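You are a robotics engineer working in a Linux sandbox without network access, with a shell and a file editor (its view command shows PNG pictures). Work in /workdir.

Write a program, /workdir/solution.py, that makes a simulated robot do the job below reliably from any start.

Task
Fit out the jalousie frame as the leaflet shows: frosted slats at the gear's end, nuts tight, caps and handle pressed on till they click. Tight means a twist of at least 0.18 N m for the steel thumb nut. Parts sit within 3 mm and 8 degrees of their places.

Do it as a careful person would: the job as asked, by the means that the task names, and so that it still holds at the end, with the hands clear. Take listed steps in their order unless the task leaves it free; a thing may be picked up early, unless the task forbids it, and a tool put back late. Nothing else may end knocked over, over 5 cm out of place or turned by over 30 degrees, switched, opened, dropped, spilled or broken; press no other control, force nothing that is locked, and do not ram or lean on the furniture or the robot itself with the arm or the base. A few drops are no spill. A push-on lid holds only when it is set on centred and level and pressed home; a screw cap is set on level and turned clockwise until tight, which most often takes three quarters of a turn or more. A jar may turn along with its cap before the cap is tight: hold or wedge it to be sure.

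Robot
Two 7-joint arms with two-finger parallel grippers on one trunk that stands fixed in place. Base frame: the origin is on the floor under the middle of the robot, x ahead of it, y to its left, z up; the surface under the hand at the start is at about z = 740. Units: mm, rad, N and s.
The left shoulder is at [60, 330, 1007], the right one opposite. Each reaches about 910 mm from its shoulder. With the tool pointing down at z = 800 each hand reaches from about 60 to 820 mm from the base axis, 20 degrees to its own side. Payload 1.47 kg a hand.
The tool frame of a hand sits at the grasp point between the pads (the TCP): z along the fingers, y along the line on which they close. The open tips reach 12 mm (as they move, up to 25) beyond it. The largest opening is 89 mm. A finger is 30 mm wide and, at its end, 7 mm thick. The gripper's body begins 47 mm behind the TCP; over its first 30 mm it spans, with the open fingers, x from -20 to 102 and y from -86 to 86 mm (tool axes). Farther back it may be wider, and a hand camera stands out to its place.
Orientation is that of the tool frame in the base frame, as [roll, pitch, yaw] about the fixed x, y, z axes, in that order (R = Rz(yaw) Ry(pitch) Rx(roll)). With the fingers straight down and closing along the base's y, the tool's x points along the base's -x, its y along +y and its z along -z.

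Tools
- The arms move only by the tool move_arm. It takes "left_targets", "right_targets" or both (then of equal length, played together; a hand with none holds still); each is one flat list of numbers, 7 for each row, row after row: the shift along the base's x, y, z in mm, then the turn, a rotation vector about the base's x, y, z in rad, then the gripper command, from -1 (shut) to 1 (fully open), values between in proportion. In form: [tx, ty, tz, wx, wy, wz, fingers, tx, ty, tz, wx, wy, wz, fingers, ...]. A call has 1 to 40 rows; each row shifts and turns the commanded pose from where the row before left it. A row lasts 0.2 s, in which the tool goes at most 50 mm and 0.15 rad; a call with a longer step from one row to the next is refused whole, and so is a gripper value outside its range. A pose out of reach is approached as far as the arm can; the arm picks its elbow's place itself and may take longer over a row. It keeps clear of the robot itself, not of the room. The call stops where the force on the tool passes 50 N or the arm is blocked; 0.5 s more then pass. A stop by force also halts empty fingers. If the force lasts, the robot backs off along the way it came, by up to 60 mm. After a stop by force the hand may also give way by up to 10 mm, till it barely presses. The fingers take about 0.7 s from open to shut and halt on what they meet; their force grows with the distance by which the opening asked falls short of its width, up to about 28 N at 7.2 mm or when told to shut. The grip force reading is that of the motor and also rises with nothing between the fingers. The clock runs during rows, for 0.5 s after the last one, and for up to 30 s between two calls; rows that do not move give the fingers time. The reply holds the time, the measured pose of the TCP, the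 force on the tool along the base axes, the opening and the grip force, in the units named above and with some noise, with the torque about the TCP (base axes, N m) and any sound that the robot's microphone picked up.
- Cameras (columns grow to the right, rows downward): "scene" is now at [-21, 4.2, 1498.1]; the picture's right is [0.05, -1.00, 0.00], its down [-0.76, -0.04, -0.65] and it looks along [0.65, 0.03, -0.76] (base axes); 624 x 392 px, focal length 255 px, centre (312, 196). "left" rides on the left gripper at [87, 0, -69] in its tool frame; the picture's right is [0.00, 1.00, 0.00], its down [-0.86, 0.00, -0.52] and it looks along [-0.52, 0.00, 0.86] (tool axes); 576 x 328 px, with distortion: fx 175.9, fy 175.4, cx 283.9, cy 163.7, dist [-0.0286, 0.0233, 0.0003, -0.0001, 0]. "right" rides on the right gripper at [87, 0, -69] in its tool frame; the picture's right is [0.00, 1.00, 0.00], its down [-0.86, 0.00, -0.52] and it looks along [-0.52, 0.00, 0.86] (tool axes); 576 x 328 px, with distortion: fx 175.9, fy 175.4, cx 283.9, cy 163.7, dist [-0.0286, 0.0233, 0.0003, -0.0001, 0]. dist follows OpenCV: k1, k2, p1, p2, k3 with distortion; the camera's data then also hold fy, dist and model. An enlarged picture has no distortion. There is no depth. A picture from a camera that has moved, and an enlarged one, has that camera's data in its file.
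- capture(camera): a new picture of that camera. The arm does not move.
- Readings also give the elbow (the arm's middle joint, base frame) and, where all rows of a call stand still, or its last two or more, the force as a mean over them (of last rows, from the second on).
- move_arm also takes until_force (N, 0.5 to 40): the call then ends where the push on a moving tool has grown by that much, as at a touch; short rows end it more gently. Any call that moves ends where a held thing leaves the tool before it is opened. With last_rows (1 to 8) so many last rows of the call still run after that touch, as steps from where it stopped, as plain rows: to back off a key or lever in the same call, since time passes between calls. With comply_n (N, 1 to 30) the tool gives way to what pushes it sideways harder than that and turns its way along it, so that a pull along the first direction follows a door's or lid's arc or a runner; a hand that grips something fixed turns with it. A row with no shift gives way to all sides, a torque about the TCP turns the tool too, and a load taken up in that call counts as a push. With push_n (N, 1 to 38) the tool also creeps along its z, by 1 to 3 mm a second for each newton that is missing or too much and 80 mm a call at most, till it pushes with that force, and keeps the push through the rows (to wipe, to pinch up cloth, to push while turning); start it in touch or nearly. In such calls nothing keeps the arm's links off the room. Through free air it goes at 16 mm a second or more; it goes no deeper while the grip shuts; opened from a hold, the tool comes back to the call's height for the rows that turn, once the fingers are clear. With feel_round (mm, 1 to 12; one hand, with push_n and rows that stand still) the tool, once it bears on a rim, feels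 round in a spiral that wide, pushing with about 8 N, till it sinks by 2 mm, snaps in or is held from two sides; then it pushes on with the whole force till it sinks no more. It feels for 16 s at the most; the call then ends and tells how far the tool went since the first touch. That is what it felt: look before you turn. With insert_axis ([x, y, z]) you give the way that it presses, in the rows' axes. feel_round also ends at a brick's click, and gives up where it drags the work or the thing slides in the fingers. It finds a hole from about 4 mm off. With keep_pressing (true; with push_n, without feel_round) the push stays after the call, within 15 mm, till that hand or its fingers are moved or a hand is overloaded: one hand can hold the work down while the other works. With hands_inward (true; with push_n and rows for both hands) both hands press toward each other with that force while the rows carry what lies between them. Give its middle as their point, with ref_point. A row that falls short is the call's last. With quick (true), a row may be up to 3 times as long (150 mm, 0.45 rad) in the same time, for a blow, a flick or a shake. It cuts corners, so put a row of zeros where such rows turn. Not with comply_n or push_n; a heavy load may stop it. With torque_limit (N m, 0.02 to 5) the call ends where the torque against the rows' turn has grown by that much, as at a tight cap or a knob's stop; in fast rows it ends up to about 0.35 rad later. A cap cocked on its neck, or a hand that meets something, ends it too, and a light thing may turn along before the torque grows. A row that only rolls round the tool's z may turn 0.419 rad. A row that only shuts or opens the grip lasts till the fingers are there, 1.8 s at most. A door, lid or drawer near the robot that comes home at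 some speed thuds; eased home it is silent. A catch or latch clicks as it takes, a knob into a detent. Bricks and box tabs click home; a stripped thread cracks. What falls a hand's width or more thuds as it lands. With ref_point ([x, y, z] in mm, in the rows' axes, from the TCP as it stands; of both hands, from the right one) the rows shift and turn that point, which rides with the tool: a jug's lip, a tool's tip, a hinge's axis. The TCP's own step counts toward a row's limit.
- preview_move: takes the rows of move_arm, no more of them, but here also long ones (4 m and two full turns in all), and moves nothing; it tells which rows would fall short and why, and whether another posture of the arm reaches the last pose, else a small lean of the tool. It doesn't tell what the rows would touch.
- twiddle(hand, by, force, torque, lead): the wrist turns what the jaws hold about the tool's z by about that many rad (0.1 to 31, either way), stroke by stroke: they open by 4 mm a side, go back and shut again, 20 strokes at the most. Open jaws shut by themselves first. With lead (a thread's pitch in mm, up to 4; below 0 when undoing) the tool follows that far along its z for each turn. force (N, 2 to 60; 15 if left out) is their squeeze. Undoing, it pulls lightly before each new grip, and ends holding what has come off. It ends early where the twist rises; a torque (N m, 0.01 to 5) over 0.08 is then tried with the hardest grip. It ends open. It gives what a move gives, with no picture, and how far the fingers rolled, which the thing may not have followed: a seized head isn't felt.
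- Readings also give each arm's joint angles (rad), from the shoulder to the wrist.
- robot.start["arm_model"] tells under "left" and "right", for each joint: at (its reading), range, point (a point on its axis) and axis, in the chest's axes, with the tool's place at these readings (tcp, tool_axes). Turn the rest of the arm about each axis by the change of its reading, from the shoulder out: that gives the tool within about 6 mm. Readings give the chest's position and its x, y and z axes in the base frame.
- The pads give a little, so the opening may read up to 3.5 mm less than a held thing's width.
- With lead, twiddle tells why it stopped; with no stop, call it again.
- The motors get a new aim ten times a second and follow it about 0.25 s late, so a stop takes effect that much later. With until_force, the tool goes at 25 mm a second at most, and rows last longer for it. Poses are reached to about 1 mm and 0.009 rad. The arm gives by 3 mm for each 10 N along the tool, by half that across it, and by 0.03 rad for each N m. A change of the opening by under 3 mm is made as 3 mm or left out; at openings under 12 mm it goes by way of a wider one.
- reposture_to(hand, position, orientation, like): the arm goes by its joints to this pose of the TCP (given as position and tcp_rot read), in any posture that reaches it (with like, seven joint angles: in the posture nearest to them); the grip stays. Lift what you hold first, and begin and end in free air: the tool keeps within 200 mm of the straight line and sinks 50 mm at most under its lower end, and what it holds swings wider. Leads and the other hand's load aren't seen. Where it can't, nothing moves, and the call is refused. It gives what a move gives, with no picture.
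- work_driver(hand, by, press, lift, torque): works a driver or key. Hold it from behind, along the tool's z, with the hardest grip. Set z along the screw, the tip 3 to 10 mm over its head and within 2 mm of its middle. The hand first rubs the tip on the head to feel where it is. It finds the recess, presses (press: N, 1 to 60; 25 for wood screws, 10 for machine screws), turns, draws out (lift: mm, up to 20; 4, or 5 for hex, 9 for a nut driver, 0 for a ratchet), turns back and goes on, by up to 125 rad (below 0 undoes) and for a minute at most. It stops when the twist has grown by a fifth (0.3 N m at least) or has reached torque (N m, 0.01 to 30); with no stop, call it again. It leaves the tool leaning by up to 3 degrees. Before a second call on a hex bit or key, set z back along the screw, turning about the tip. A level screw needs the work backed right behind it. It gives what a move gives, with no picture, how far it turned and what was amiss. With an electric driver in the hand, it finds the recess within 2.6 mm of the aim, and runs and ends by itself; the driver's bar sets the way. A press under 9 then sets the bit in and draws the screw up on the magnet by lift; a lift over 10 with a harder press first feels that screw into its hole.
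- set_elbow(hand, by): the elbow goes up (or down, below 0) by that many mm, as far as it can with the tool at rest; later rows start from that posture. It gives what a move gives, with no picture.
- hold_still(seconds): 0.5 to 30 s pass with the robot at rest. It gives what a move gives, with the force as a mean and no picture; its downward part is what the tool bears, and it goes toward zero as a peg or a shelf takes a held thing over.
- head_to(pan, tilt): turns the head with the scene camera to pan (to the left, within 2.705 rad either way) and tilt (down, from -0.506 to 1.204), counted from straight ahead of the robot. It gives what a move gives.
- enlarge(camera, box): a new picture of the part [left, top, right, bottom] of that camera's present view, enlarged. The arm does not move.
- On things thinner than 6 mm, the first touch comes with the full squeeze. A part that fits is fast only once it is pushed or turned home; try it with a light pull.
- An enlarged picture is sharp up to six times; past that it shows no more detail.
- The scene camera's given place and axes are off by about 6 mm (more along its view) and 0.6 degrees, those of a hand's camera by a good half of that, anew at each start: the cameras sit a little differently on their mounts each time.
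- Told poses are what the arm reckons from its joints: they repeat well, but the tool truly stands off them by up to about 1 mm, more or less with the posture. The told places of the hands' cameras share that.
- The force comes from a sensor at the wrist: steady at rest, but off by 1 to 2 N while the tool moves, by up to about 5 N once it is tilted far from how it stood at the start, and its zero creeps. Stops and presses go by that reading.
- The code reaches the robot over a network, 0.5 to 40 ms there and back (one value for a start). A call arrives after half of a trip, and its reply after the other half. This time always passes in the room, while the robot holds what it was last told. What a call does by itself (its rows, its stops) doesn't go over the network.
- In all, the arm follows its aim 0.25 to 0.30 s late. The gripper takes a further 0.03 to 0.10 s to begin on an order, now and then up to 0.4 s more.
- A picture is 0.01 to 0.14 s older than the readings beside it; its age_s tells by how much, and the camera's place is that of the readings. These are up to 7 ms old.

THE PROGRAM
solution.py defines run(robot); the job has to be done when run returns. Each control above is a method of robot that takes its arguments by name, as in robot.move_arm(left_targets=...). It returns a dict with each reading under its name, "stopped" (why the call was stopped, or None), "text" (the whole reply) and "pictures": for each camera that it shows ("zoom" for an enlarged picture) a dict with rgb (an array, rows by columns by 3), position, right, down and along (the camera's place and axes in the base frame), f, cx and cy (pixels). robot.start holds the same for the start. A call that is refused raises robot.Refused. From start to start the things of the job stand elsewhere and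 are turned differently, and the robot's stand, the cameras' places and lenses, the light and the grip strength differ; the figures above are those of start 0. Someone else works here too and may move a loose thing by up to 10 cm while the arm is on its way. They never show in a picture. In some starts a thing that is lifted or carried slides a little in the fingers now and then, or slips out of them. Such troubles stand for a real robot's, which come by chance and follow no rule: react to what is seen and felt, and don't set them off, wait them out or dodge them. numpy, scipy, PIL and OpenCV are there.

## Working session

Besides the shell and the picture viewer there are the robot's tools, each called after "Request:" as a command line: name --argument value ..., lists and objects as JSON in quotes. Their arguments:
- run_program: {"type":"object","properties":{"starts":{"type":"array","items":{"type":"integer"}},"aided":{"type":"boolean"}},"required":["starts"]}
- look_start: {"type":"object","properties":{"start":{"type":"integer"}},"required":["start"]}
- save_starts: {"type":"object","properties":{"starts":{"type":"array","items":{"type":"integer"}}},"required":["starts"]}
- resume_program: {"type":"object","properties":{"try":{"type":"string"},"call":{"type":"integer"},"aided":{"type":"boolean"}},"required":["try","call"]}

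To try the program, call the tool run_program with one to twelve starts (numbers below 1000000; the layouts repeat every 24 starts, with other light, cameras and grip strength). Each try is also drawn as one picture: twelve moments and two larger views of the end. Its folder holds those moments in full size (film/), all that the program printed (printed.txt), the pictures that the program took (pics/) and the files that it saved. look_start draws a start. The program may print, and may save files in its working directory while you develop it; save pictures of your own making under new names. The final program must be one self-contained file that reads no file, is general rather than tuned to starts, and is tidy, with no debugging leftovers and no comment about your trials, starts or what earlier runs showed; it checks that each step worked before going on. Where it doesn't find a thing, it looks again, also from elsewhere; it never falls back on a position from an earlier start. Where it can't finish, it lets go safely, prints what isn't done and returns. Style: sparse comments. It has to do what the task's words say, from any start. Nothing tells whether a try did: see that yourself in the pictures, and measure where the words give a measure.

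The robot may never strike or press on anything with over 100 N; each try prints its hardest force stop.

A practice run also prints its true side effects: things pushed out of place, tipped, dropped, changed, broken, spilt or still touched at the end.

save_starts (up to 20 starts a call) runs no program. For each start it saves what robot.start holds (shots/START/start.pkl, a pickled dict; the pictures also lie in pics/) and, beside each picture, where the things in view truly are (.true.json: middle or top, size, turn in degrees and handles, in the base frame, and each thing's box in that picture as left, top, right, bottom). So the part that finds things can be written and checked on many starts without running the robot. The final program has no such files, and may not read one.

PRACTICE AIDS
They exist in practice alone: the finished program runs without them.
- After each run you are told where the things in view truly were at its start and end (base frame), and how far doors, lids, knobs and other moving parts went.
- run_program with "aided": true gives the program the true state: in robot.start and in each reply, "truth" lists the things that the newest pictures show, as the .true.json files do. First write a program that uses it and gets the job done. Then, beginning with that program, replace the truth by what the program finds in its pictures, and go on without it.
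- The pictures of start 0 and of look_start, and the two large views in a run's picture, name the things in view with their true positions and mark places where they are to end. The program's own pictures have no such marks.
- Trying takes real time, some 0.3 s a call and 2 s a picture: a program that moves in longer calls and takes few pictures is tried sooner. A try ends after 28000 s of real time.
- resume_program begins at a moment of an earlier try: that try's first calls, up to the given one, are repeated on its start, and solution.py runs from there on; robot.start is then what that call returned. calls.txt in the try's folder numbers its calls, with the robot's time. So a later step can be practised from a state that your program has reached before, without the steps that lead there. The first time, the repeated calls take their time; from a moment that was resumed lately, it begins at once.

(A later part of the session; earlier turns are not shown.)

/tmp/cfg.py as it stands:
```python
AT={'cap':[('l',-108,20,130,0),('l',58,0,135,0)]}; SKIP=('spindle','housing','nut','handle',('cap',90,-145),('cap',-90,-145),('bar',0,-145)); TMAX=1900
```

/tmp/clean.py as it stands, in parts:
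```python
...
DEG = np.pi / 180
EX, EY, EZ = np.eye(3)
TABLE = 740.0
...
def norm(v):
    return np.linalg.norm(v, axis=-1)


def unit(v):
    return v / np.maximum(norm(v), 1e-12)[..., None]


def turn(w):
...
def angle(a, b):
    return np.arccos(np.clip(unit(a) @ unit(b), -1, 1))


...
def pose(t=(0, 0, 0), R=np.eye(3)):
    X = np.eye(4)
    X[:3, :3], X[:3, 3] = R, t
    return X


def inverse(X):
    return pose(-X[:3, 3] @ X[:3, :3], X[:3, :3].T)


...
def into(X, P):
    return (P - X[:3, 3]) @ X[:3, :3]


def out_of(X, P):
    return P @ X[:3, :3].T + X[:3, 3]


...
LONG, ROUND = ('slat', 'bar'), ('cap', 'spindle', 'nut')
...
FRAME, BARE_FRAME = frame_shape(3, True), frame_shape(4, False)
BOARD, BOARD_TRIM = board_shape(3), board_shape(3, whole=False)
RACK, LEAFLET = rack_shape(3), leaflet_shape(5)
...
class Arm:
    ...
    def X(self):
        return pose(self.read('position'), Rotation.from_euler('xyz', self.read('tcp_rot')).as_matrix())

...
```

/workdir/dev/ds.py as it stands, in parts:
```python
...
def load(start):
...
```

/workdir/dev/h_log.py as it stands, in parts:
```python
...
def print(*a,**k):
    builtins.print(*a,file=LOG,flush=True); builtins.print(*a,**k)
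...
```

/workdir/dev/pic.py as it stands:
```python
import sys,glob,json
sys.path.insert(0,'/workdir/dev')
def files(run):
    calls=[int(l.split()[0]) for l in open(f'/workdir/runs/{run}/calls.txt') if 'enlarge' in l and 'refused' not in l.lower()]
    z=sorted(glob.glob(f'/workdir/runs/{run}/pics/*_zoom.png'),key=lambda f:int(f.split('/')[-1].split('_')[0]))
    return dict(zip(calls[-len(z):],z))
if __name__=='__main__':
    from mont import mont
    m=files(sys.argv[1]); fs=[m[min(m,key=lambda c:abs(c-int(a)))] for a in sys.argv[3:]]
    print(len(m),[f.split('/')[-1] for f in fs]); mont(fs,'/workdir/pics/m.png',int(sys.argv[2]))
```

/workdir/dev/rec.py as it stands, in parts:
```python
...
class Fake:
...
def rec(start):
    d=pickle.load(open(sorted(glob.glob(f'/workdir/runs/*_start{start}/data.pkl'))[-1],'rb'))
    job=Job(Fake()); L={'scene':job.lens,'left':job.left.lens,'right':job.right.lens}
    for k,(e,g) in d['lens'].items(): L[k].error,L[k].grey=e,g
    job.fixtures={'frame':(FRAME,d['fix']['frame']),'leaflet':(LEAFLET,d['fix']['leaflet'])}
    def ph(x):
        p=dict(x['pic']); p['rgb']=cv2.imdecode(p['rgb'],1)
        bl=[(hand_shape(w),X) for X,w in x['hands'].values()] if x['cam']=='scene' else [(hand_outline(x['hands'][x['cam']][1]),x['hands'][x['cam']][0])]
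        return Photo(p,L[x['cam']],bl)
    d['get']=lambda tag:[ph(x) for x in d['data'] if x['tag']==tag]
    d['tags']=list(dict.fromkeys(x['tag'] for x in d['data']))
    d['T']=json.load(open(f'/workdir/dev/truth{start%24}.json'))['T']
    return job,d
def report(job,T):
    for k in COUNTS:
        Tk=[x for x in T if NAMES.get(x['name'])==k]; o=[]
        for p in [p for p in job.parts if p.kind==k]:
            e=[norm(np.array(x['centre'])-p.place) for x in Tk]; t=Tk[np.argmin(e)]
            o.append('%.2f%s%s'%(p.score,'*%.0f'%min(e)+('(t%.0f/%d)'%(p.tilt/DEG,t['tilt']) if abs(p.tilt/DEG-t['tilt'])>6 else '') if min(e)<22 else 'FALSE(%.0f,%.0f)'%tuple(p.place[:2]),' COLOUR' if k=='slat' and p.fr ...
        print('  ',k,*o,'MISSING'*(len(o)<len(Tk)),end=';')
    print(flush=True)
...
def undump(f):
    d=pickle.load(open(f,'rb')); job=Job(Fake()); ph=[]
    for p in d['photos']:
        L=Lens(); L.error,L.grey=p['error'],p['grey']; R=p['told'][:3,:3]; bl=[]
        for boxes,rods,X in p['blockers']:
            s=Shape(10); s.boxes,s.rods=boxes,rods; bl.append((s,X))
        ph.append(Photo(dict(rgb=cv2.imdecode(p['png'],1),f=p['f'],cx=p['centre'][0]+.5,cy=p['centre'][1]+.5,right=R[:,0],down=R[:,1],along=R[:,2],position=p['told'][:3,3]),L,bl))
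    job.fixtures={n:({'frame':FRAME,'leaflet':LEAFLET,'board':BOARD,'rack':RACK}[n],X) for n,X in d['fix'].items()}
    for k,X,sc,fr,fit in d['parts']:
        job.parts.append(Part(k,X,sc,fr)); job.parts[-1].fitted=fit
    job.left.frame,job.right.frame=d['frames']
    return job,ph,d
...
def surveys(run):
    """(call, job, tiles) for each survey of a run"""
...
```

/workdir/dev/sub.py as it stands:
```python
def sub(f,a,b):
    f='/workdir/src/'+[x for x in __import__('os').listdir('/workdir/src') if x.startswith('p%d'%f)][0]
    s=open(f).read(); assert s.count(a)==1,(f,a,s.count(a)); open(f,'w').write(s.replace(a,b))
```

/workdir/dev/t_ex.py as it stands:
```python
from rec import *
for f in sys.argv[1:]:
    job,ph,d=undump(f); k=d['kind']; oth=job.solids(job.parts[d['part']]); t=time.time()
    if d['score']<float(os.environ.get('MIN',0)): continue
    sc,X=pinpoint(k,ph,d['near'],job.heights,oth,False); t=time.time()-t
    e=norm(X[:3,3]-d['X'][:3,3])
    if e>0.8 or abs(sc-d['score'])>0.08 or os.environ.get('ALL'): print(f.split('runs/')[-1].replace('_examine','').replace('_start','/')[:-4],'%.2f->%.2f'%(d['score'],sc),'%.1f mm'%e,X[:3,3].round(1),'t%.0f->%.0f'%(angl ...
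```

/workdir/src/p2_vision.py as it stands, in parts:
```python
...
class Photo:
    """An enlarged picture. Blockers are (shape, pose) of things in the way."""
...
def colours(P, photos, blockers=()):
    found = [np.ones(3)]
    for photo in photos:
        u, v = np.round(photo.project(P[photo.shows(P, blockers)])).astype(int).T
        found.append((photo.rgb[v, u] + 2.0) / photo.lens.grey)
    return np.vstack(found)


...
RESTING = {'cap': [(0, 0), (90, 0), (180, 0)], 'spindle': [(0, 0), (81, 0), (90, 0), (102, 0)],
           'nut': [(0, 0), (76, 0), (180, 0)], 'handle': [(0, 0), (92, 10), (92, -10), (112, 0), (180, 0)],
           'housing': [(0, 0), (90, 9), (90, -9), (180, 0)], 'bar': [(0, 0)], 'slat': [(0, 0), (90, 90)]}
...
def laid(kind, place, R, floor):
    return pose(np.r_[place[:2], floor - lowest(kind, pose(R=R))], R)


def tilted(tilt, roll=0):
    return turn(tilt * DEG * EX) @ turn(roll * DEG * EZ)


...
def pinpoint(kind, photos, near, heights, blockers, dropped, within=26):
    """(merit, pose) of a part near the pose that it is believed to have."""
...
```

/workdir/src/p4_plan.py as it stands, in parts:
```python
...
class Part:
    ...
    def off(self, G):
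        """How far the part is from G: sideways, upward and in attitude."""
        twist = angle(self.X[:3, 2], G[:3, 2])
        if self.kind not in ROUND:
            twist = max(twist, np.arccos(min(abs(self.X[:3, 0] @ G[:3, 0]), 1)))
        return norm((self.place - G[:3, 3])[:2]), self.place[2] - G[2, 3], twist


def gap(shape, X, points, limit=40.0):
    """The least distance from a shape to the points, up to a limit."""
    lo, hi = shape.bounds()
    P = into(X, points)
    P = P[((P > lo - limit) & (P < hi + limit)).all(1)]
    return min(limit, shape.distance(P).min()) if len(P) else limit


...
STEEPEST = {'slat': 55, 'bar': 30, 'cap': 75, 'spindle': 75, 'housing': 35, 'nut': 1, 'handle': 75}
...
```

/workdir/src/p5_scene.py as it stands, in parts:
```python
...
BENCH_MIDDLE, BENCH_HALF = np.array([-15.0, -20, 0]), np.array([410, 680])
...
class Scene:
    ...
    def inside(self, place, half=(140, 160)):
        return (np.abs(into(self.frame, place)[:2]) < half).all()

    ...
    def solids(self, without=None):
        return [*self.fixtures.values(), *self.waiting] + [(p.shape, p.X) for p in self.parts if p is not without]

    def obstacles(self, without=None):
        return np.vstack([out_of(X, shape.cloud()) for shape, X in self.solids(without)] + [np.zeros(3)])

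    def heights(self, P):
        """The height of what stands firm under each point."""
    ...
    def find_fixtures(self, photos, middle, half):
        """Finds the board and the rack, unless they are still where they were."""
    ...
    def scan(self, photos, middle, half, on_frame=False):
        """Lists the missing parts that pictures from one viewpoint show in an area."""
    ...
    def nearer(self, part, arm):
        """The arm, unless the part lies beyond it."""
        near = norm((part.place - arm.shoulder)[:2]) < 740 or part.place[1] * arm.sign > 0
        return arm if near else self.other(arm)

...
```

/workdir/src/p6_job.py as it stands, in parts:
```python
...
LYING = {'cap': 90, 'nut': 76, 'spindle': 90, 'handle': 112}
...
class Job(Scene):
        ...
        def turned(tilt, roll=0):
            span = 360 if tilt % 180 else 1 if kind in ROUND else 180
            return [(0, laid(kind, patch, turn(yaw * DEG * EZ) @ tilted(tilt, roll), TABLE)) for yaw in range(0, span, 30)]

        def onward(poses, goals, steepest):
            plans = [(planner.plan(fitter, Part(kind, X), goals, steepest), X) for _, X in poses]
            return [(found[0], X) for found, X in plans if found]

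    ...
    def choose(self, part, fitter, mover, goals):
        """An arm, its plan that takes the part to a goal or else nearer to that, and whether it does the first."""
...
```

```bash
cd /workdir/dev && cat t_chain.py; cat ds.py | head -30; grep -h "calibrate right" ../runs/0[123]*/log.txt | sed -E 's/.*calibrate right [0-9.]+ \[ *([-0-9]+)\.[0-9]* +([-0-9]+).*/\1 \2/' | awk '{printf "%d %d\n", int(($1+2.5)/5)*5, ($2<0? int(($2-2.5)/5)*5 : int(($2+2.5)/5)*5)}' | sort | uniq -c
```

```text
from rec import *
# planner coverage for parts dropped on the table near the frame
job,ph,d=undump(glob.glob('/workdir/runs/'+sys.argv[1]+'*')[0])
kind=sys.argv[2]; rng=np.random.default_rng(int(sys.argv[3])); N=int(sys.argv[4])
job.parts=[p for p in job.parts if p.fitted or p.kind!=kind]
F=job.frame; arm=job.right
x,y={'cap':(-90,-145),'spindle':(-85,-200),'housing':(-85,-200),'nut':(-45,-200),'handle':(-85,-200)}[kind]
G=F@pose([x,y,SEATS[kind]],turn((kind=='handle')*np.pi/2*EZ)); goals=[(0,G)]
only=os.environ.get('ONLY')
n=0
while n<N:
    rest=RESTING[kind][int(only) if only else rng.integers(len(RESTING[kind]))]
    P=out_of(F,np.array([rng.uniform(-200,120),rng.uniform(-330,-150),0.]))
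    X=laid(kind,P,turn(rng.uniform(0,6.28)*EZ)@tilted(*rest),TABLE); part=Part(kind,X)
    h=job.heights(part.points)
    if np.ptp(h)>1: continue
    part.X=moved(X,(h.max()-TABLE)*EZ)
    if min(s.distance(into(Y,part.points)).min() for s,Y in job.solids())<-0.3: continue
    near=gap(part.shape,part.X,job.obstacles()[job.obstacles()[:,2]>h.max()+2])
    if near>float(os.environ.get('NEAR',99)): continue
    n+=1; job.parts.append(part); t=time.time(); o=[str(into(F,part.place).round()),'gap %.0f'%near]
    for step in range(5):
        a,f,final=job.choose(part,arm,job.nearer(part,arm),goals)
        o.append('t%.0f:'%(part.tilt/DEG)+('NONE' if not f else '%s c%.0f w%d l%.0f/%.0f'%(a.side[0],f[0],f[1].width,angle(f[2].T[:3,2],-EZ)/DEG,angle(f[3].T[:3,2],-EZ)/DEG)))
        if final or not f: break
        Y=f[3].T@inverse(f[1].tool); ti=angle(Y[:3,2],EZ)/DEG
        r=min(RESTING[kind],key=lambda r:abs(r[0]-ti)+999*(r[0]==180 and ti<179))
        ax=unit(np.cross(EZ,Y[:3,2])+1e-9*EX); part.X=laid(kind,Y[:3,3],turn(ax*(r[0]-ti)*DEG)@Y[:3,:3],TABLE)
    else: o.append('LOOP')
    print(*o,'%.0fs'%(time.time()-t),flush=True); job.parts.remove(part)
import pickle, glob, sys, time, os
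_src=''.join(open('/workdir/src/'+f).read() for f in sorted(os.listdir('/workdir/src')) if f.startswith('p') and f.endswith('.py'))
exec(compile(_src,'src','exec'))
sys.path.insert(0,'/workdir/dev')
from PIL import Image
np.set_printoptions(precision=2,suppress=True,linewidth=170)
def load(start):
    f=sorted(glob.glob(f'/workdir/runs/01[0-2]_start{start}/data.pkl'))[-1]
    d=pickle.load(open(f,'rb')); lens={c:Lens() for c in('left','right','scene')}
    for x in d['data']:
        p=dict(x['pic']); p['rgb']=cv2.imdecode(p['rgb'],1)
        x['ph']=Photo(p,lens[x['cam']],[(hand_outline(x['width']),x['X'])] if x['cam']!='scene' else [])
    d['lens']=lens
    d['get']=lambda tag,cam=None:[x['ph'] for x in d['data'] if x['tag']==tag and cam in(None,x['cam'])]
    return d
def overlay(ph,items,scale=1.5,colour=(0,255,0)):
    im=cv2.resize(np.ascontiguousarray(ph.rgb),None,fx=scale,fy=scale,interpolation=cv2.INTER_CUBIC)
    for shape,X in items:
        P,T=shape.outline(into(X,ph.camera[:3,3])); P=out_of(X,P); P=P[ph.shows(P)]
        for u,v in ph.project(P): cv2.circle(im,(int(((u+.5)*scale-.5)*8),int(((v+.5)*scale-.5)*8)),4,colour,-1,cv2.LINE_AA,3)
    return im
def grid(ims,cols,out='/workdir/pics/m.png'):
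    h=max(i.shape[0] for i in ims); w=max(i.shape[1] for i in ims); rows=(len(ims)+cols-1)//cols
    M=np.zeros((h*rows,w*cols,3),np.uint8)
    for k,i in enumerate(ims): M[k//cols*h:k//cols*h+i.shape[0],k%cols*w:k%cols*w+i.shape[1]]=i
    Image.fromarray(M).save(out)
NAMES={'worm spindle':'spindle','gear housing':'housing','keeper cap':'cap','steel thumb nut':'nut','tee handle':'handle','link bar':'bar','frosted glass slat':'slat','green glass slat':'slat'}
      8 655 -25
      2 655 125
      2 655 175
      5 655 25
     28 655 75
      4 705 125
      1 705 25
      3 705 75
```

```bash
cd /workdir && cat > /tmp/e2.py <<'E'
from sub import sub
sub(6, """        def turned(tilt, roll=0):
            span = 360 if tilt % 180 else 1 if kind in ROUND else 180
            return [(0, laid(kind, patch, turn(yaw * DEG * EZ) @ tilted(tilt, roll), TABLE)) for yaw in range(0, span, 30)]
""", """        def turned(tilt, roll=0, drop=0):
            yaws = range(0, 360 if tilt % 180 else 1 if kind in ROUND else 180, 30)
            return [(drop, laid(kind, patch, turn(a * DEG * EZ) @ tilted(tilt, roll), TABLE + drop)) for a in yaws]
""")
sub(6, """            if kind != 'spindle' or part.tilt < 0.3:
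                yield turned(0) if kind in ROUND else onward(turned(0), goals, STEEPEST[kind])
            if kind == 'nut':
                yield onward(turned(LYING[kind]), turned(0), 180)
            elif kind in LYING:
                yield onward(turned(LYING[kind]), goals, STEEPEST[kind])
""", """            # When a cap is stood up, the fingertips meet the table just before it does.
            upright = turned(0) + turned(0, drop=3) * (kind == 'cap')
            if kind != 'spindle' or part.tilt < 0.3:
                yield upright if kind in ROUND else onward(upright, goals, STEEPEST[kind])
            if kind in LYING and kind != 'nut':
                yield onward(turned(LYING[kind]), goals, STEEPEST[kind])
            if kind in ('cap', 'nut'):
                yield onward(turned(LYING[kind]), upright, 180)
""")
sub(2, """        self.error, self.grey = np.zeros(6), np.ones(3)
""", """        self.error, self.grey = np.zeros(6), np.array([1, 0.93, 0.84])
""")
sub(2, """        self.grey = self.grey * np.median(colours(out_of(frame, jambs), photos), 0)
""", """        rgb = colours(out_of(frame, jambs), photos)
        self.grey = self.grey * np.median((rgb / rgb[:, :1])[rgb[:, 0] < GLARE], 0)
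""")
sub(2, """# Vision
""", """# Vision

# From this level on the red of a picture is cut off.
GLARE = 244

""")
sub(2, """    brown = (g < 0.89) & (b > 0.5)
    return {'cap': (b < 0.5) & (g - b < 0.36) & (g < 0.7), 'spindle': (b < 0.5) & (g - b > 0.33), 'housing': brown,
            'handle': brown, 'bar': b > 0.85, 'nut': b > 0.8, 'slat': b > 0}[kind]
""", """    brown, glowing = (g < 0.89) & (b > 0.5), (rgb[:, 0] > GLARE) & (b < 0.74 * g)
    return {'cap': (b < 0.5) & (g - b < 0.36) & (g < 0.7) | glowing, 'spindle': (b < 0.5) & (g - b > 0.33) | glowing,
            'housing': brown, 'handle': brown, 'bar': b > 0.85, 'nut': b > 0.8, 'slat': b > 0}[kind]
""")
E
PYTHONPATH=dev python3 /tmp/e2.py && sed -i "s/L=Lens(); L.error,L.grey=p\['error'\],p\['grey'\];/L=Lens(); L.error,L.grey=p['error'],(p['grey']\/p['grey'][0] if p['grey'][0]<250 else L.grey);/; s/L\[k\].error,L\[k\].grey=e,g$/L[k].error,L[k].grey=e,g\/g[0]/" dev/rec.py && grep -n "grey" dev/rec.py && cat > dev/t_all.py <<'E'
from rec import *
# can every seat be filled from every attitude, for any frame position?
fx,fy=map(float,sys.argv[1:3]); rng=np.random.default_rng(int(fx+fy+1000)); only=sys.argv[3:]
job=Job(Fake()); F=pose([fx,fy,740.]); job.left.frame=job.right.frame=F
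job.fixtures={'frame':(FRAME,F),'leaflet':(LEAFLET,F@pose([210,0,0],turn(0.5*EY))),'board':(BOARD,F@pose([30,-370,0],turn(-np.pi/2*EZ))),'rack':(RACK,F@pose([-30,350,0]))}
for seat in job.seats:
    kind,arm,G=seat.kind,seat.arm,F@seat.X; goals=[(0,G)]
    if kind!='slat' and (not only or kind in only):
      for rest in RESTING[kind]:
        for _ in range(1 if rest[0]==0 else 2):
            while True:
                P=out_of(F,np.array([rng.uniform(-300,0),rng.uniform(-450,200),0.]))
                part=Part(kind,laid(kind,P,turn(rng.uniform(0,6.28)*EZ)@tilted(*rest),TABLE))
                if gap(part.shape,part.X,job.obstacles())>35 and not job.inside(P) and job.heights(part.points).max()<741: break
            job.parts.append(part); t=time.time(); o=[kind,str(seat.X[:2,3]),str(into(F,part.place).round())]
            for step in range(6):
                a,f,final=job.choose(part,arm,job.nearer(part,arm),goals)
                o.append('t%.0f:'%(part.tilt/DEG)+('NONE' if not f else '%s c%.0f w%d l%.0f/%.0f'%(a.side[0],f[0],f[1].width,angle(f[2].T[:3,2],-EZ)/DEG,angle(f[3].T[:3,2],-EZ)/DEG)))
                if final or not f: break
                Y=f[3].T@inverse(f[1].tool); ti=angle(Y[:3,2],EZ)/DEG
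                r=min(RESTING[kind],key=lambda r:abs(r[0]-ti)+999*(r[0]==180 and ti<179)+999*(kind=='housing' and r[0]>0 and ti<70))
                ax=unit(np.cross(EZ,Y[:3,2])+1e-9*EX); part.X=laid(kind,Y[:3,3],turn(ax*(r[0]-ti)*DEG)@Y[:3,:3],TABLE)
            else: o.append('LOOP')
            print(*o,'%.0fs'%(time.time()-t),flush=True); job.parts.remove(part)
    job.parts.append(Part(kind,G)); job.parts[-1].fitted=True
E
cd dev; export OMP_NUM_THREADS=1; (timeout 560 python3 t_all.py 705 175 > /tmp/a1.txt 2>&1 &  timeout 560 python3 t_all.py 705 -25 > /tmp/a2.txt 2>&1; wait); cat /tmp/a1.txt; echo; cat /tmp/a2.txt
```

```text
13:    for k,(e,g) in d['lens'].items(): L[k].error,L[k].grey=e,g/g[0]
46:        L=Lens(); L.error,L.grey=p['error'],(p['grey']/p['grey'][0] if p['grey'][0]<250 else L.grey); R=p['told'][:3,:3]; bl=[]
bar [   0. -145.] [-267.  -97.    4.] t0:r c6 w18 l0/0 2s
bar [  0. 145.] [-266. -114.    4.] t0:l c4 w18 l0/0 0s
cap [  90. -145.] [-196.  -13.    9.] t0:r c7 w15 l55/55 9s
cap [  90. -145.] [-211. -438.    8.] t90:r c17 w15 l65/25 t0:r c7 w15 l55/55 9s
cap [  90. -145.] [-268.   93.    8.] t90:r c15 w15 l5/5 t90:r c12 w15 l65/25 t0:r c7 w15 l55/55 22s
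cap [  90. -145.] [-166. -297.    9.] t180:r c7 w15 l60/5 t90:r c16 w15 l65/25 t0:r c7 w15 l55/55 22s
cap [  90. -145.] [-253.  -75.    9.] t180:r c7 w15 l60/5 t90:r c16 w15 l65/25 t0:r c7 w15 l55/55 25s
cap [ -90. -145.] [-220.  160.    9.] t0:l c2 w15 l0/0 t0:r c3 w15 l0/0 5s
cap [ -90. -145.] [-221. -340.    8.] t90:r c10 w15 l60/30 3s
cap [ -90. -145.] [-213.  106.    8.] t90:l c23 w15 l65/25 t0:r c3 w15 l0/0 4s
cap [ -90. -145.] [-120. -400.    9.] t180:r c7 w15 l60/5 t90:r c16 w15 l65/25 t0:r c2 w15 l0/0 18s
cap [ -90. -145.] [-293. -168.    9.] t180:r c7 w15 l60/5 t90:r c16 w15 l65/25 t0:r c2 w15 l0/0 19s
cap [ 90. 145.] [-264. -192.    9.] t0:l c5 w15 l15/15 15s
cap [ 90. 145.] [-239. -194.    8.] t90:l c15 w15 l65/25 t0:l c4 w15 l15/15 16s
cap [ 90. 145.] [-140. -403.    8.] t90:r c16 w15 l65/25 t0:l c5 w15 l15/15 16s
cap [ 90. 145.] [-251.  198.    9.] t180:l c7 w15 l60/5 t90:l c16 w15 l65/25 t0:l c4 w15 l15/15 31s
cap [ 90. 145.] [-166. -285.    9.] t180:l c7 w15 l60/5 t90:l c16 w15 l65/25 t0:l c4 w15 l15/15 27s
cap [-90. 145.] [-270. -352.    9.] t0:l c3 w15 l0/0 4s
cap [-90. 145.] [-177. -366.    8.] t90:l c11 w15 l0/0 t90:l c9 w15 l60/30 13s
cap [-90. 145.] [-292.   94.    8.] t90:l c9 w15 l65/25 3s
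cap [-90. 145.] [-168. -311.    9.] t180:l c7 w15 l60/5 t90:l c16 w15 l65/25 t0:l c2 w15 l0/0 15s
cap [-90. 145.] [-262. -287.    9.] t180:l c7 w15 l60/5 t90:l c16 w15 l65/25 t0:l c2 w15 l0/0 15s
spindle [ -85. -200.] [-208.  171.   28.] t0:l c2 w18 l0/0 t0:r c2 w18 l0/0 2s
spindle [ -85. -200.] [-229.  185.   11.] t81:l c10 w18 l9/0 t90:r c8 w8 l65/25 7s
spindle [ -85. -200.] [-272. -434.   11.] t81:r c6 w18 l11/70 3s
spindle [ -85. -200.] [-298.   51.    9.] t90:r c8 w8 l65/25 2s
spindle [ -85. -200.] [-248.    6.    9.] t90:r c10 w18 l0/0 t90:r c8 w8 l65/25 9s
spindle [ -85. -200.] [-173. -363.   10.] t102:r c10 w18 l7/5 t90:r c8 w8 l65/25 9s
spindle [ -85. -200.] [-232.  140.   10.] t102:l c10 w18 l7/5 t90:r c8 w8 l65/25 9s
housing [ -85. -200.] [-228.   48.   14.] t0:r c2 w34 l5/5 4s
housing [ -85. -200.] [-257.  -72.   17.] t90:r c9 w34 l22/70 t0:r c1 w34 l0/0 2s
housing [ -85. -200.] [-251.  -91.   17.] t90:r c12 w34 l17/75 t0:r c1 w34 l0/0 2s
housing [ -85. -200.] [-258. -313.   17.] t90:r c6 w34 l65/25 0s
housing [ -85. -200.] [-231. -383.   17.] t90:r c12 w34 l17/75 t0:r c1 w34 l0/0 2s
housing [ -85. -200.] [-229. -423.   14.] t180:r c13 w34 l45/67 t0:r c1 w34 l0/0 2s
housing [ -85. -200.] [-267.  198.   14.] t180:l c13 w34 l60/52 t0:r c2 w34 l0/0 2s
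nut [ -45. -200.] [-199.  165.   16.] t0:l c2 w25 l0/0 t0:r c2 w25 l0/0 1s
nut [ -45. -200.] [-263.  -49.   11.] t76:r c3 w25 l31/45 t0:r c2 w25 l0/0 1s
nut [ -45. -200.] [-208.   30.   11.] t76:r c3 w25 l31/45 t0:r c2 w25 l0/0 1s
nut [ -45. -200.] [-272. -395.   16.] t180:r c6 w15 l25/60 t76:r c3 w25 l31/45 t0:r c2 w25 l0/0 3s
nut [ -45. -200.] [-240.  111.   16.] t180:r c6 w15 l25/60 t76:r c3 w25 l31/45 t0:r c2 w25 l0/0 3s
nut [-125. -200.] [-247. -393.   16.] t0:r c1 w25 l0/0 0s
nut [-125. -200.] [-136. -311.   11.] t76:r c3 w25 l26/50 t0:r c1 w25 l0/0 1s
nut [-125. -200.] [-186. -398.   11.] t76:r c3 w25 l31/45 t0:r c1 w25 l0/0 1s
nut [-125. -200.] [-275. -285.   16.] t180:r c6 w15 l25/60 t76:r c3 w25 l31/45 t0:r c1 w25 l0/0 3s
nut [-125. -200.] [-216.  157.   16.] t180:l c5 w15 l25/60 t76:r c3 w25 l31/45 t0:r c1 w25 l0/0 3s
handle [ -85. -200.] [-182. -330.   16.] t0:r c2 w16 l0/0 4s
handle [ -85. -200.] [-256. -377.    8.] t92:r c15 w16 l10/22 t112:r c8 w48 l42/70 5s
handle [ -85. -200.] [-249. -357.    8.] t92:r c15 w16 l10/22 t112:r c8 w48 l42/70 4s
handle [ -85. -200.] [-165. -276.    8.] t92:r c15 w16 l10/22 t112:r c8 w48 l42/70 4s
handle [ -85. -200.] [-279.  -13.    8.] t92:r c15 w16 l10/22 t112:r c8 w48 l42/70 4s
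handle [ -85. -200.] [-172. -402.   10.] t112:r c8 w48 l42/70 0s
handle [ -85. -200.] [-175. -409.   10.] t112:r c10 w48 l2/2 t112:r c8 w48 l42/70 4s
handle [ -85. -200.] [-156. -348.   15.] t180:r c12 w16 l40/28 t112:r c8 w48 l42/70 5s
handle [ -85. -200.] [-265. -223.   15.] t180:r c12 w16 l40/28 t112:r c8 w48 l42/70 5s

bar [   0. -145.] [-287. -291.    4.] t0:r c4 w18 l0/0 2s
bar [  0. 145.] [-290.  -89.    4.] t0:l c4 w18 l0/0 0s
cap [  90. -145.] [-248.   40.    9.] t0:r c5 w15 l15/15 17s
cap [  90. -145.] [-191.  142.    8.] t90:r c13 w15 l0/0 t90:r c11 w15 l65/25 16s
cap [  90. -145.] [-163. -271.    8.] t90:r c11 w15 l65/25 3s
cap [  90. -145.] [-190. -152.    9.] t180:r c7 w15 l60/5 t90:r c16 w15 l65/25 t0:r c5 w15 l15/15 29s
cap [  90. -145.] [-123. -400.    9.] t180:r c7 w15 l60/5 t90:r c16 w15 l65/25 t0:r c5 w15 l15/15 31s
cap [ -90. -145.] [-272. -236.    9.] t0:r c3 w15 l0/0 4s
cap [ -90. -145.] [-132. -366.    8.] t90:r c11 w15 l55/35 3s
cap [ -90. -145.] [-281.  -27.    8.] t90:r c9 w15 l65/25 4s
cap [ -90. -145.] [-265.  127.    9.] t180:r c7 w15 l60/5 t90:r c16 w15 l65/25 t0:r c2 w15 l0/0 22s
cap [ -90. -145.] [-196. -286.    9.] t180:r c7 w15 l60/5 t90:r c16 w15 l65/25 t0:r c2 w15 l0/0 24s
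cap [ 90. 145.] [-189. -319.    9.] t0:r c2 w15 l0/0 t0:l c5 w15 l15/15 16s
cap [ 90. 145.] [-277.   25.    8.] t90:l c11 w15 l65/25 3s
cap [ 90. 145.] [-271. -175.    8.] t90:l c13 w15 l0/0 t90:l c11 w15 l65/25 17s
cap [ 90. 145.] [-152. -404.    9.] t180:r c7 w15 l60/5 t90:l c16 w15 l65/25 t0:l c5 w15 l15/15 29s
cap [ 90. 145.] [-184. -294.    9.] t180:r c7 w15 l60/5 t90:l c16 w15 l65/25 t0:l c5 w15 l15/15 26s
cap [-90. 145.] [-234. -110.    9.] t0:l c3 w15 l0/0 4s
cap [-90. 145.] [-220. -159.    8.] t90:l c11 w15 l0/0 t90:l c9 w15 l60/30 13s
cap [-90. 145.] [-231. -323.    8.] t90:r c15 w15 l65/25 t0:l c3 w15 l0/0 4s
cap [-90. 145.] [-221.  122.    9.] t180:l c7 w15 l60/5 t90:l c16 w15 l65/25 t0:l c2 w15 l0/0 14s
cap [-90. 145.] [-271. -393.    9.] t180:r c7 w15 l60/5 t90:l c10 w15 l55/35 14s
spindle [ -85. -200.] [-230.   55.   28.] t0:r c2 w18 l0/0 1s
spindle [ -85. -200.] [-171. -383.   11.] t81:r c5 w18 l11/70 2s
spindle [ -85. -200.] [-234.  185.   11.] t81:r c6 w18 l11/70 3s
spindle [ -85. -200.] [-210. -388.    9.] t90:r c8 w8 l65/25 2s
spindle [ -85. -200.] [-248.   91.    9.] t90:r c10 w18 l0/0 t90:r c8 w8 l65/25 11s
spindle [ -85. -200.] [-231.  163.   10.] t102:r c10 w18 l7/5 t90:r c8 w8 l65/25 11s
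spindle [ -85. -200.] [-175. -385.   10.] t102:r c10 w18 l7/5 t90:r c8 w8 l65/25 11s
housing [ -85. -200.] [-284. -199.   14.] t0:r c1 w34 l0/0 3s
housing [ -85. -200.] [-150. -389.   17.] t90:r c6 w34 l60/30 0s
housing [ -85. -200.] [-280.  136.   17.] t90:r c9 w34 l22/70 t0:r c1 w34 l0/0 1s
housing [ -85. -200.] [-234. -158.   17.] t90:r c12 w34 l17/75 t0:r c1 w34 l0/0 2s
housing [ -85. -200.] [-235. -189.   17.] t90:r c6 w34 l60/30 0s
housing [ -85. -200.] [-206. -253.   14.] t180:r c13 w34 l65/57 t0:r c1 w34 l0/0 2s
housing [ -85. -200.] [-266.   84.   14.] t180:r c13 w34 l45/67 t0:r c1 w34 l0/0 2s
nut [ -45. -200.] [-169. -430.   16.] t0:r c2 w25 l0/0 1s
nut [ -45. -200.] [-213.   38.   11.] t76:r c3 w25 l31/45 t0:r c2 w25 l0/0 1s
nut [ -45. -200.] [-236. -392.   11.] t76:r c3 w25 l31/45 t0:r c2 w25 l0/0 1s
nut [ -45. -200.] [-282. -127.   16.] t180:r c6 w15 l25/60 t76:r c3 w25 l31/45 t0:r c2 w25 l0/0 3s
nut [ -45. -200.] [-197. -386.   16.] t180:r c6 w15 l25/60 t76:r c3 w25 l31/45 t0:r c2 w25 l0/0 3s
nut [-125. -200.] [-236. -319.   16.] t0:r c2 w25 l0/0 0s
nut [-125. -200.] [-211.   60.   11.] t76:r c3 w25 l31/45 t0:r c2 w25 l0/0 1s
nut [-125. -200.] [-243.  124.   11.] t76:r c3 w25 l31/45 t0:r c2 w25 l0/0 1s
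nut [-125. -200.] [-247. -146.   16.] t180:r c6 w15 l25/60 t76:r c3 w25 l31/45 t0:r c2 w25 l0/0 3s
nut [-125. -200.] [-140. -333.   16.] t180:r c5 w15 l25/60 t76:r c3 w25 l31/45 t0:r c2 w25 l0/0 4s
handle [ -85. -200.] [-226. -124.   16.] t0:r c2 w48 l0/0 4s
handle [ -85. -200.] [-254. -299.    8.] t92:r c15 w16 l10/22 t112:r c8 w48 l42/70 6s
handle [ -85. -200.] [-297.   20.    8.] t92:r c15 w16 l10/22 t112:r c8 w48 l42/70 6s
handle [ -85. -200.] [-256. -448.    8.] t92:r c15 w16 l10/22 t112:r c8 w48 l42/70 6s
handle [ -85. -200.] [-228.  -38.    8.] t92:r c15 w16 l10/22 t112:r c8 w48 l42/70 6s
handle [ -85. -200.] [-181. -315.   10.] t112:r c8 w48 l42/70 0s
handle [ -85. -200.] [-267.  -68.   10.] t112:r c8 w48 l42/70 0s
handle [ -85. -200.] [-223. -229.   15.] t180:r c12 w16 l45/23 t112:r c8 w48 l42/70 6s
handle [ -85. -200.] [-247.  117.   15.] t180:r c13 w16 l45/23 t112:r c8 w48 l42/70 6s
```

```bash
cd /workdir/dev && export OMP_NUM_THREADS=1; cat > t_gain.py <<'E'
from rec import *
level=float(sys.argv[1]); rng=np.random.default_rng(0)
for f in sys.argv[2:]:
    job,ph,d=undump(f); k=d['kind']
    if d['score']<0.5: continue
    gain=level/d['photos'][0]['grey'][0]; out=[]
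    for p in ph:
        R=p.told[:3,:3]; rgb=np.clip(p.rgb*gain+rng.normal(0,2.5*(gain<1),p.rgb.shape),0,255).astype(np.uint8)
        out.append(Photo(dict(rgb=rgb,f=p.f,cx=p.centre[0]+.5,cy=p.centre[1]+.5,right=R[:,0],down=R[:,1],along=R[:,2],position=p.told[:3,3]),p.lens,p.blockers))
    oth=job.solids(job.parts[d['part']])
    sc,X=pinpoint(k,out,d['near'],job.heights,oth,False)
    e=norm(X[:3,3]-d['X'][:3,3]); a=angle(X[:3,2],d['X'][:3,2])/DEG
    print('BAD' if e>1 or a>5 or sc<0.45 else 'ok ',k,f.split('runs/')[-1].replace('_examine','').replace('_start','/')[:-4],'%.2f->%.2f'%(d['score'],sc),'%.1f mm %.0f deg'%(e,a),'t%.0f'%(angle(d['X'][:3,2],EZ)/DEG),flush=True)
E
(ALL=1 timeout 500 python3 t_ex.py $(ls ../runs/031_start115/d*examine_cap* | head -18) > /tmp/a1.txt 2>&1; timeout 300 python3 t_gain.py 290 $(ls ../runs/031_start{100,126}/d*examine*) >> /tmp/a1.txt 2>&1 ) & timeout 560 python3 t_gain.py 290 $(ls ../runs/031_start{104,105,112}/d*examine* ../runs/028_start{86,87}/d*examine*) > /tmp/a2.txt 2>&1; wait; head -18 /tmp/a1.txt; cat /tmp/a1.txt /tmp/a2.txt | grep -c "^ok"; grep -h BAD /tmp/a1.txt /tmp/a2.txt; cat /tmp/a1.txt /tmp/a2.txt | grep "^ok\|^BAD" | awk '{split($4,s,"->"); n[$2]++; a[$2]+=s[1]; b[$2]+=s[2]; if(!($2 in m)||s[2]<m[$2])m[$2]=s[2]} END{for(k in n)print k,n[k],a[k]/n[k],b[k]/n[k],m[k]}'
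```

```text
031/115/d0339_cap 0.38->0.86 1.5 mm [ 564.9 -279.2  749. ] t180->0
031/115/d0363_cap 0.52->0.84 2.3 mm [ 565.1 -279.1  749. ] t180->0
031/115/d0379_cap 0.31->0.82 0.0 mm [ 602.3 -333.4  757.8] t0->0
031/115/d0403_cap 0.54->0.82 2.1 mm [ 602.5 -333.2  757.8] t180->0
031/115/d0419_cap 0.36->0.84 1.6 mm [ 474.5 -240.7  749. ] t180->0
031/115/d0451_cap 0.42->0.87 0.6 mm [ 474.5 -240.9  749. ] t180->0
031/115/d0459_cap 0.34->0.80 0.0 mm [ 656.3 -306.9  757.8] t0->0
031/115/d0483_cap 0.41->0.82 0.7 mm [ 656.4 -307.   757.8] t180->0
031/115/d0499_cap 0.35->0.82 0.7 mm [ 656.3 -307.   757.8] t180->0
031/115/d0530_cap 0.31->0.79 2.0 mm [ 546.2 -488.6  747.5] t90->90
031/115/d0554_cap 0.33->0.77 2.0 mm [ 546.3 -488.3  747.5] t90->90
031/115/d0570_cap 0.45->0.74 0.1 mm [ 546.2 -488.7  747.5] t90->90
031/115/d0578_cap 0.53->0.75 0.0 mm [ 546.3 -488.7  747.4] t90->90
031/115/d0595_cap 0.34->0.79 2.0 mm [ 546.2 -488.6  747.5] t90->90
031/115/d0612_cap 0.37->0.79 2.0 mm [ 546.  -487.   747.5] t90->90
031/115/d0629_cap 0.40->0.79 2.0 mm [ 539.9 -485.3  747.5] t90->90
031/115/d0646_cap 0.31->0.78 2.0 mm [ 540.  -485.2  747.5] t90->90
031/115/d0672_cap 0.48->0.77 0.0 mm [ 540.1 -485.4  747.5] t90->90
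171
BAD slat 031/100/d0112_slat 0.80->0.71 2.6 mm 0 deg t0
BAD bar 031/100/d0306_bar 0.56->0.43 0.2 mm 0 deg t0
BAD bar 031/126/d0303_bar 0.50->0.37 0.1 mm 0 deg t0
BAD slat 028/86/d0082_slat 0.82->0.64 3.3 mm 1 deg t0
BAD bar 028/86/d0240_bar 0.64->0.45 0.1 mm 0 deg t0
BAD slat 031/104/d0130_slat 0.77->0.55 4.1 mm 0 deg t0
slat 28 0.758929 0.654643 0.55
spindle 10 0.861 0.894 0.77
cap 46 0.744348 0.735217 0.55
nut 33 0.655152 0.65 0.52
handle 21 0.585714 0.592381 0.52
housing 11 0.578182 0.584545 0.53
bar 28 0.754643 0.706429 0.37
```

```bash
cd /workdir/dev && export OMP_NUM_THREADS=1; cat t_sv.py; cat > t_svg.py <<'E'
from rec import *
level=float(sys.argv[1]); rng=np.random.default_rng(0)
for run in sys.argv[2:]:
    n,job,tiles=next(surveys(run))
    raw=[pickle.load(open(f,'rb'))['photos'][0]['grey'] for f in sorted(glob.glob(f'/workdir/runs/{run}/d*held_slat*'))[:1]][0]
    gain=level/raw[0]; out=[]
    for p in tiles:
        R=p.told[:3,:3]; rgb=np.clip(p.rgb*gain+rng.normal(0,2.5*(gain<1),p.rgb.shape),0,255).astype(np.uint8)
        out.append(Photo(dict(rgb=rgb,f=p.f,cx=p.centre[0]+.5,cy=p.centre[1]+.5,right=R[:,0],down=R[:,1],along=R[:,2],position=p.told[:3,3]),p.lens,p.blockers))
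    job.fixtures={k:job.fixtures[k] for k in('frame','leaflet')}; t=time.time()
    middle,half=out_of(job.frame,BENCH_MIDDLE),BENCH_HALF
    job.find_fixtures(out[:12],middle,half); job.scan(out,middle,half)
    print(run,raw,list(job.fixtures)[2:],'%.0fs'%(time.time()-t),end=''); 
    f=f'/workdir/dev/truth{int(run.split("start")[1])%24}.json'
    report(job,json.load(open(f))['T'])
E
(timeout 570 python3 t_svg.py 280 031_start115 031_start100 031_start126 031_start112 > /tmp/a1.txt 2>&1 ) & (timeout 200 python3 t_gain.py 70 $(ls ../runs/031_start{104,105}/d*examine*) > /tmp/a2.txt 2>&1; timeout 370 python3 t_svg.py 70 031_start115 031_start100 031_start104 > /tmp/a3.txt 2>&1); wait; cat /tmp/a1.txt /tmp/a3.txt; grep -c "^ok" /tmp/a2.txt; grep BAD /tmp/a2.txt
```

```text
from rec import *
run=sys.argv[1]; want=list(map(int,sys.argv[2].split(','))) if len(sys.argv)>2 else None
def note(self,*a):
    if a[0]=='  identify' and a[2]>float(os.environ.get('MIN',0.27)) and a[1] not in LONG: seen[(a[1],*np.round(a[4][:2]/6))]='%s %.2f<%.2f (%.0f,%.0f,%.0f)t%d'%(a[1],a[3],a[2],*a[4],a[5])
Scene.note=note
for n,job,tiles in surveys(run):
    if want and n not in want: continue
    seen={}; t=time.time(); job.parts=[p for p in job.parts if p.fitted or p.kind not in sys.argv[3:]]
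    job.scan(tiles,out_of(job.frame,BENCH_MIDDLE),BENCH_HALF)
    print(run,n,'%.0fs'%(time.time()-t),'; '.join(sorted(seen.values(),reverse=True)[:14]),flush=True)
031_start115 [154. 129. 108.] ['board', 'rack'] 110s   slat 0.74*1 0.50*1 0.74*1 0.50*1 ;   bar 0.64*1 0.72*1 ;   cap 0.61*2 0.62*2 0.60*2 0.60*1 ;   spindle 0.81*2 ;   housing 0.58*1 ;   nut 0.56*11(t49/0) 0.64*2 ;   handle 0.50*4 ;
031_start100 [122. 110.  95.] ['board', 'rack'] 159s   slat 0.76*1 0.56*2 0.79*2 0.56*1 ;   bar 0.64*2 0.65*2 ;   cap 0.51*3 0.54*2 0.53*3(t90/0) 0.56*2 ;   spindle 0.28FALSE(421,-369) ;   housing 0.58*1 ;   nut 0.69*2 0.54FALSE(589,-253) ;   handle 0.48*5 ;
031_start126 [123. 107.  90.] ['board', 'rack'] 127s   slat 0.82*1 0.54*2 0.82*1 0.53*2 ;   bar 0.61*2 0.66*2 ;   cap 0.61*2 0.60*2 0.55*1 0.57*2 ;   spindle 0.70*1 ;   housing 0.61*2 ;   nut 0.55*3 0.55*5(t52/76) ;   handle 0.41*4(t92/112) ;
031_start112 [118. 106.  91.] ['board', 'rack'] 105s   slat 0.77*2 0.53*5 0.83*1 0.48*1 ;   bar 0.64*1 0.65*1 ;   cap 0.56*1 0.60*2 0.60*2 0.57FALSE(705,21) ;   spindle 0.85*0 ;   housing 0.60*1 ;   nut 0.60*4 0.65*1 ;   handle 0.43*2(t92/112) ;
031_start115 [154. 129. 108.] ['board', 'rack'] 139s   slat 0.68*1 0.75*0 0.67*1 0.74*1 ;   bar 0.55*1 0.60*1 ;   cap 0.55*2 0.60*1 0.60*2 0.57*0(t180/0) ;   spindle 0.70*2 ;   housing 0.51*1 ;   nut 0.59*2 0.56*2 ;   handle 0.41*4 ;
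031_start100 [122. 110.  95.] ['board', 'rack'] 173s   slat 0.71*1 0.83*2 0.73*2 0.82*2 ;   bar 0.55*2 0.54*2 ;   cap 0.59*2 0.59*3 0.57*3 0.51*3(t90/0) ;   spindle 0.33*15(t107/81) ;   housing 0.51*1 ;   nut 0.63*2 0.52FALSE(589,-253) ;   handle 0.40*5 ;
47
BAD handle 031/105/d0066_handle 0.54->0.42 0.0 mm 0 deg t112
```

```bash
cd /workdir && cat dev/h_drop.py; cat build.sh
```

```text
# dev only: lets things fall in mid-carry to exercise the recovery
_jump=Arm.jump
RNG=[None]; JOB=[None]
def let_fall(self):
    self.link.note('FORCED DROP',self.part.kind,(self.X@self.hold)[:3,3])
    w,g=self.width,self.gripped; self.gripped=0; self.open_to(w+14); self.open_to(0); self.gripped=g; self.check_grip()
def jump(self,X,q,halvings=2):
    if RNG[0] is None: RNG[0]=np.random.default_rng(int(abs(self.link.robot.start['pictures']['scene']['position'][0])*1000))
    p=self.part
    if p and halvings==2 and self.gripped and AT.get(p.kind) and self.grasp.width!=75:
        side,x,y,z,tilt=AT[p.kind][0]
        if side==self.side[0] and (p.kind!='cap' or all(s.part.fitted for s in JOB[0].seats[:4])):
            AT[p.kind].pop(0)
            T=moved(self.X,0); T[:3,:3]=turn(tilt*DEG*self.X[:3,0])@T[:3,:3]; T[:3,3]=out_of(JOB[0].frame,np.array([x,y,z])+RNG[0].uniform(-8,8,3))
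            qq=self.solve(T)
            if qq is not None:
                U=moved(T,EZ*max(0,900-T[2,3])); _jump(self,U,self.solve(U,qq),1); self.line(T,10); let_fall(self)
    if p and halvings==2 and self.gripped and DROPS.get(p.kind,0)>0 and np.abs(q-self.joints).max()>0.15 and RNG[0].random()<CHANCE:
        DROPS[p.kind]-=1; f=RNG[0].uniform(0.15,0.95); h=self.joints+f*(q-self.joints)
        _jump(self,self.forward(h)[0],h,1); let_fall(self)
    return _jump(self,X,q,halvings)
Arm.jump=jump
_ch=Job.check_hold
def check_hold(self,arm):
    p=arm.part
    if RNG[0] is not None and SEATDROPS.get(p.kind,0)>0 and RNG[0].random()<SEATCHANCE:
        SEATDROPS[p.kind]-=1; arm.shift(np.r_[RNG[0].uniform(-5,5,2),RNG[0].uniform(0,30)]); let_fall(arm)
    return _ch(self,arm)
Job.check_hold=check_hold
_work=Job.work_on
def work_on(self,seat):
    JOB[0]=self
    self.seats=[s for s in self.seats if s.kind not in SKIP and (s.kind,round(s.X[0,3]),round(s.X[1,3])) not in SKIP]
    if seat in self.seats: _work(self,seat)
    if self.link.readings['t']>TMAX: raise Trouble('TIME')
Job.work_on=work_on
SEATDROPS={}; SEATCHANCE=0.5; PATIENCE=12; AT={}; DROPS={}; CHANCE=0.6; SKIP=(); TMAX=3000
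#!/bin/bash
cd /workdir; cat src/p[1-9]*.py "$@" > solution.py; python3 -m py_compile solution.py && wc -l solution.py
```

```bash
cd /workdir && echo "AT={'cap':[('r',-240,-120,45,50),('r',-240,-200,45,-50),('r',-300,-280,45,50),('r',-240,-40,45,50)]}; SKIP=('spindle','housing','nut','handle'); TMAX=2400" > /tmp/cfg.py; ./build.sh dev/h_log.py dev/h_drop.py /tmp/cfg.py
```

```text
2103 solution.py
```

Request:
run_program --starts '[115,139]'

```text
start 115: the program ran to its end; ended at 1331 s after 730 calls; force stops 0; side effects: none; picture: runs/032_start115/film.png
truly, at the start (base frame, mm): frosted glass slat middle [597.0, 424.0, 789.0], turned -88.0 degrees; frosted glass slat middle [697.0, 428.0, 789.0], turned -88.0 degrees; green glass slat middle [547.0, 423.0, 789.0], turned -88.0 degrees; green glass slat middle [647.0, 426.0, 789.0], turned -88.0 degrees; link bar middle [730.0, -201.0, 760.0], turned -88.0 degrees; link bar middle [732.0, -253.0, 760.0], turned -88.0 degrees; worm spindle middle [647.0, -426.0, 768.0], turned 146.0 degrees; gear housing middle [434.0, -60.0, 753.0], turned -124.0 degrees; keeper cap middle [656.0, -307.0, 758.0], turned -88.0 degrees; keeper cap middle [565.0, -280.0, 749.0], turned -170.0 degrees; keeper cap middle [602.0, -334.0, 758.0], turned 50.0 degrees; keeper cap middle [474.0, -241.0, 749.0], turned 112.0 degrees; steel thumb nut middle [699.0, -306.0, 765.0], turned -88.0 degrees; steel thumb nut middle [701.0, -355.0, 765.0], turned -88.0 degrees; tee handle middle [757.0, -439.0, 750.0], turned 180.0 degrees; slat holder middle [622.0, 425.0, 761.0], turned -88.0 degrees
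truly, at the end (base frame, mm): frosted glass slat middle [615.0, 75.0, 791.0], turned 90.0 degrees; frosted glass slat middle [675.0, 75.0, 791.0], turned 90.0 degrees; green glass slat middle [795.0, 75.0, 791.0], turned 90.0 degrees; green glass slat middle [735.0, 75.0, 791.0], turned 90.0 degrees; link bar middle [705.0, -70.0, 784.0], turned -90.0 degrees; link bar middle [705.0, 220.0, 784.0], turned -90.0 degrees; worm spindle middle [647.0, -426.0, 768.0], turned 146.0 degrees; gear housing middle [434.0, -60.0, 753.0], turned -124.0 degrees; keeper cap middle [795.0, 220.0, 798.0], turned 176.0 degrees; keeper cap middle [615.0, 220.0, 798.0], turned 22.0 degrees; keeper cap middle [795.0, -70.0, 798.0], turned 115.0 degrees; keeper cap middle [615.0, -70.0, 798.0], turned 171.0 degrees; steel thumb nut middle [699.0, -306.0, 765.0], turned -88.0 degrees; steel thumb nut middle [701.0, -355.0, 765.0], turned -88.0 degrees; tee handle middle [757.0, -439.0, 750.0], turned 180.0 degrees
Trying again: the cap has slipped.
Trying again: the cap has moved.
Trying again: the cap has slipped.
Trying again: the cap is not where it was.
Trying again: the cap has slipped.
Trying again: there is no free way.
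Trying again: the cap has slipped.
The jalousie is fitted out.

start 139: the program ran to its end; ended at 1250 s after 744 calls; force stops 0; side effects: none; picture: runs/032_start139/film.png
truly, at the start (base frame, mm): frosted glass slat middle [597.0, 424.0, 789.0], turned -88.0 degrees; frosted glass slat middle [697.0, 428.0, 789.0], turned -88.0 degrees; green glass slat middle [547.0, 423.0, 789.0], turned -88.0 degrees; green glass slat middle [647.0, 426.0, 789.0], turned -88.0 degrees; link bar middle [730.0, -201.0, 760.0], turned -88.0 degrees; link bar middle [732.0, -253.0, 760.0], turned -88.0 degrees; worm spindle middle [647.0, -426.0, 768.0], turned 146.0 degrees; gear housing middle [434.0, -60.0, 753.0], turned -124.0 degrees; keeper cap middle [656.0, -307.0, 758.0], turned -88.0 degrees; keeper cap middle [565.0, -280.0, 749.0], turned -170.0 degrees; keeper cap middle [602.0, -334.0, 758.0], turned 50.0 degrees; keeper cap middle [474.0, -241.0, 749.0], turned 112.0 degrees; steel thumb nut middle [699.0, -306.0, 765.0], turned -88.0 degrees; steel thumb nut middle [701.0, -355.0, 765.0], turned -88.0 degrees; tee handle middle [757.0, -439.0, 750.0], turned 180.0 degrees; slat holder middle [622.0, 425.0, 761.0], turned -88.0 degrees
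truly, at the end (base frame, mm): frosted glass slat middle [614.0, 75.0, 791.0], turned 90.0 degrees; frosted glass slat middle [675.0, 75.0, 792.0], turned 90.0 degrees; green glass slat middle [795.0, 75.0, 791.0], turned -90.0 degrees; green glass slat middle [734.0, 76.0, 791.0], turned -90.0 degrees; link bar middle [706.0, -71.0, 784.0], turned -90.0 degrees; link bar middle [705.0, 219.0, 784.0], turned -90.0 degrees; worm spindle middle [647.0, -426.0, 768.0], turned 146.0 degrees; gear housing middle [434.0, -60.0, 753.0], turned -124.0 degrees; keeper cap middle [615.0, 220.0, 798.0], turned -43.0 degrees; keeper cap middle [615.0, -70.0, 798.0], turned -49.0 degrees; keeper cap middle [795.0, 220.0, 798.0], turned 82.0 degrees; keeper cap middle [795.0, -70.0, 798.0], turned 142.0 degrees; steel thumb nut middle [699.0, -306.0, 765.0], turned -88.0 degrees; steel thumb nut middle [701.0, -355.0, 765.0], turned -88.0 degrees; tee handle middle [757.0, -439.0, 750.0], turned 180.0 degrees
Trying again: the cap has slipped.
Trying again: the cap is not where it was.
Trying again: the cap has slipped.
Trying again: the cap has slipped.
Trying again: reposture_to was refused: it found no way there; nothing moved.
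The jalousie is fitted out.
```

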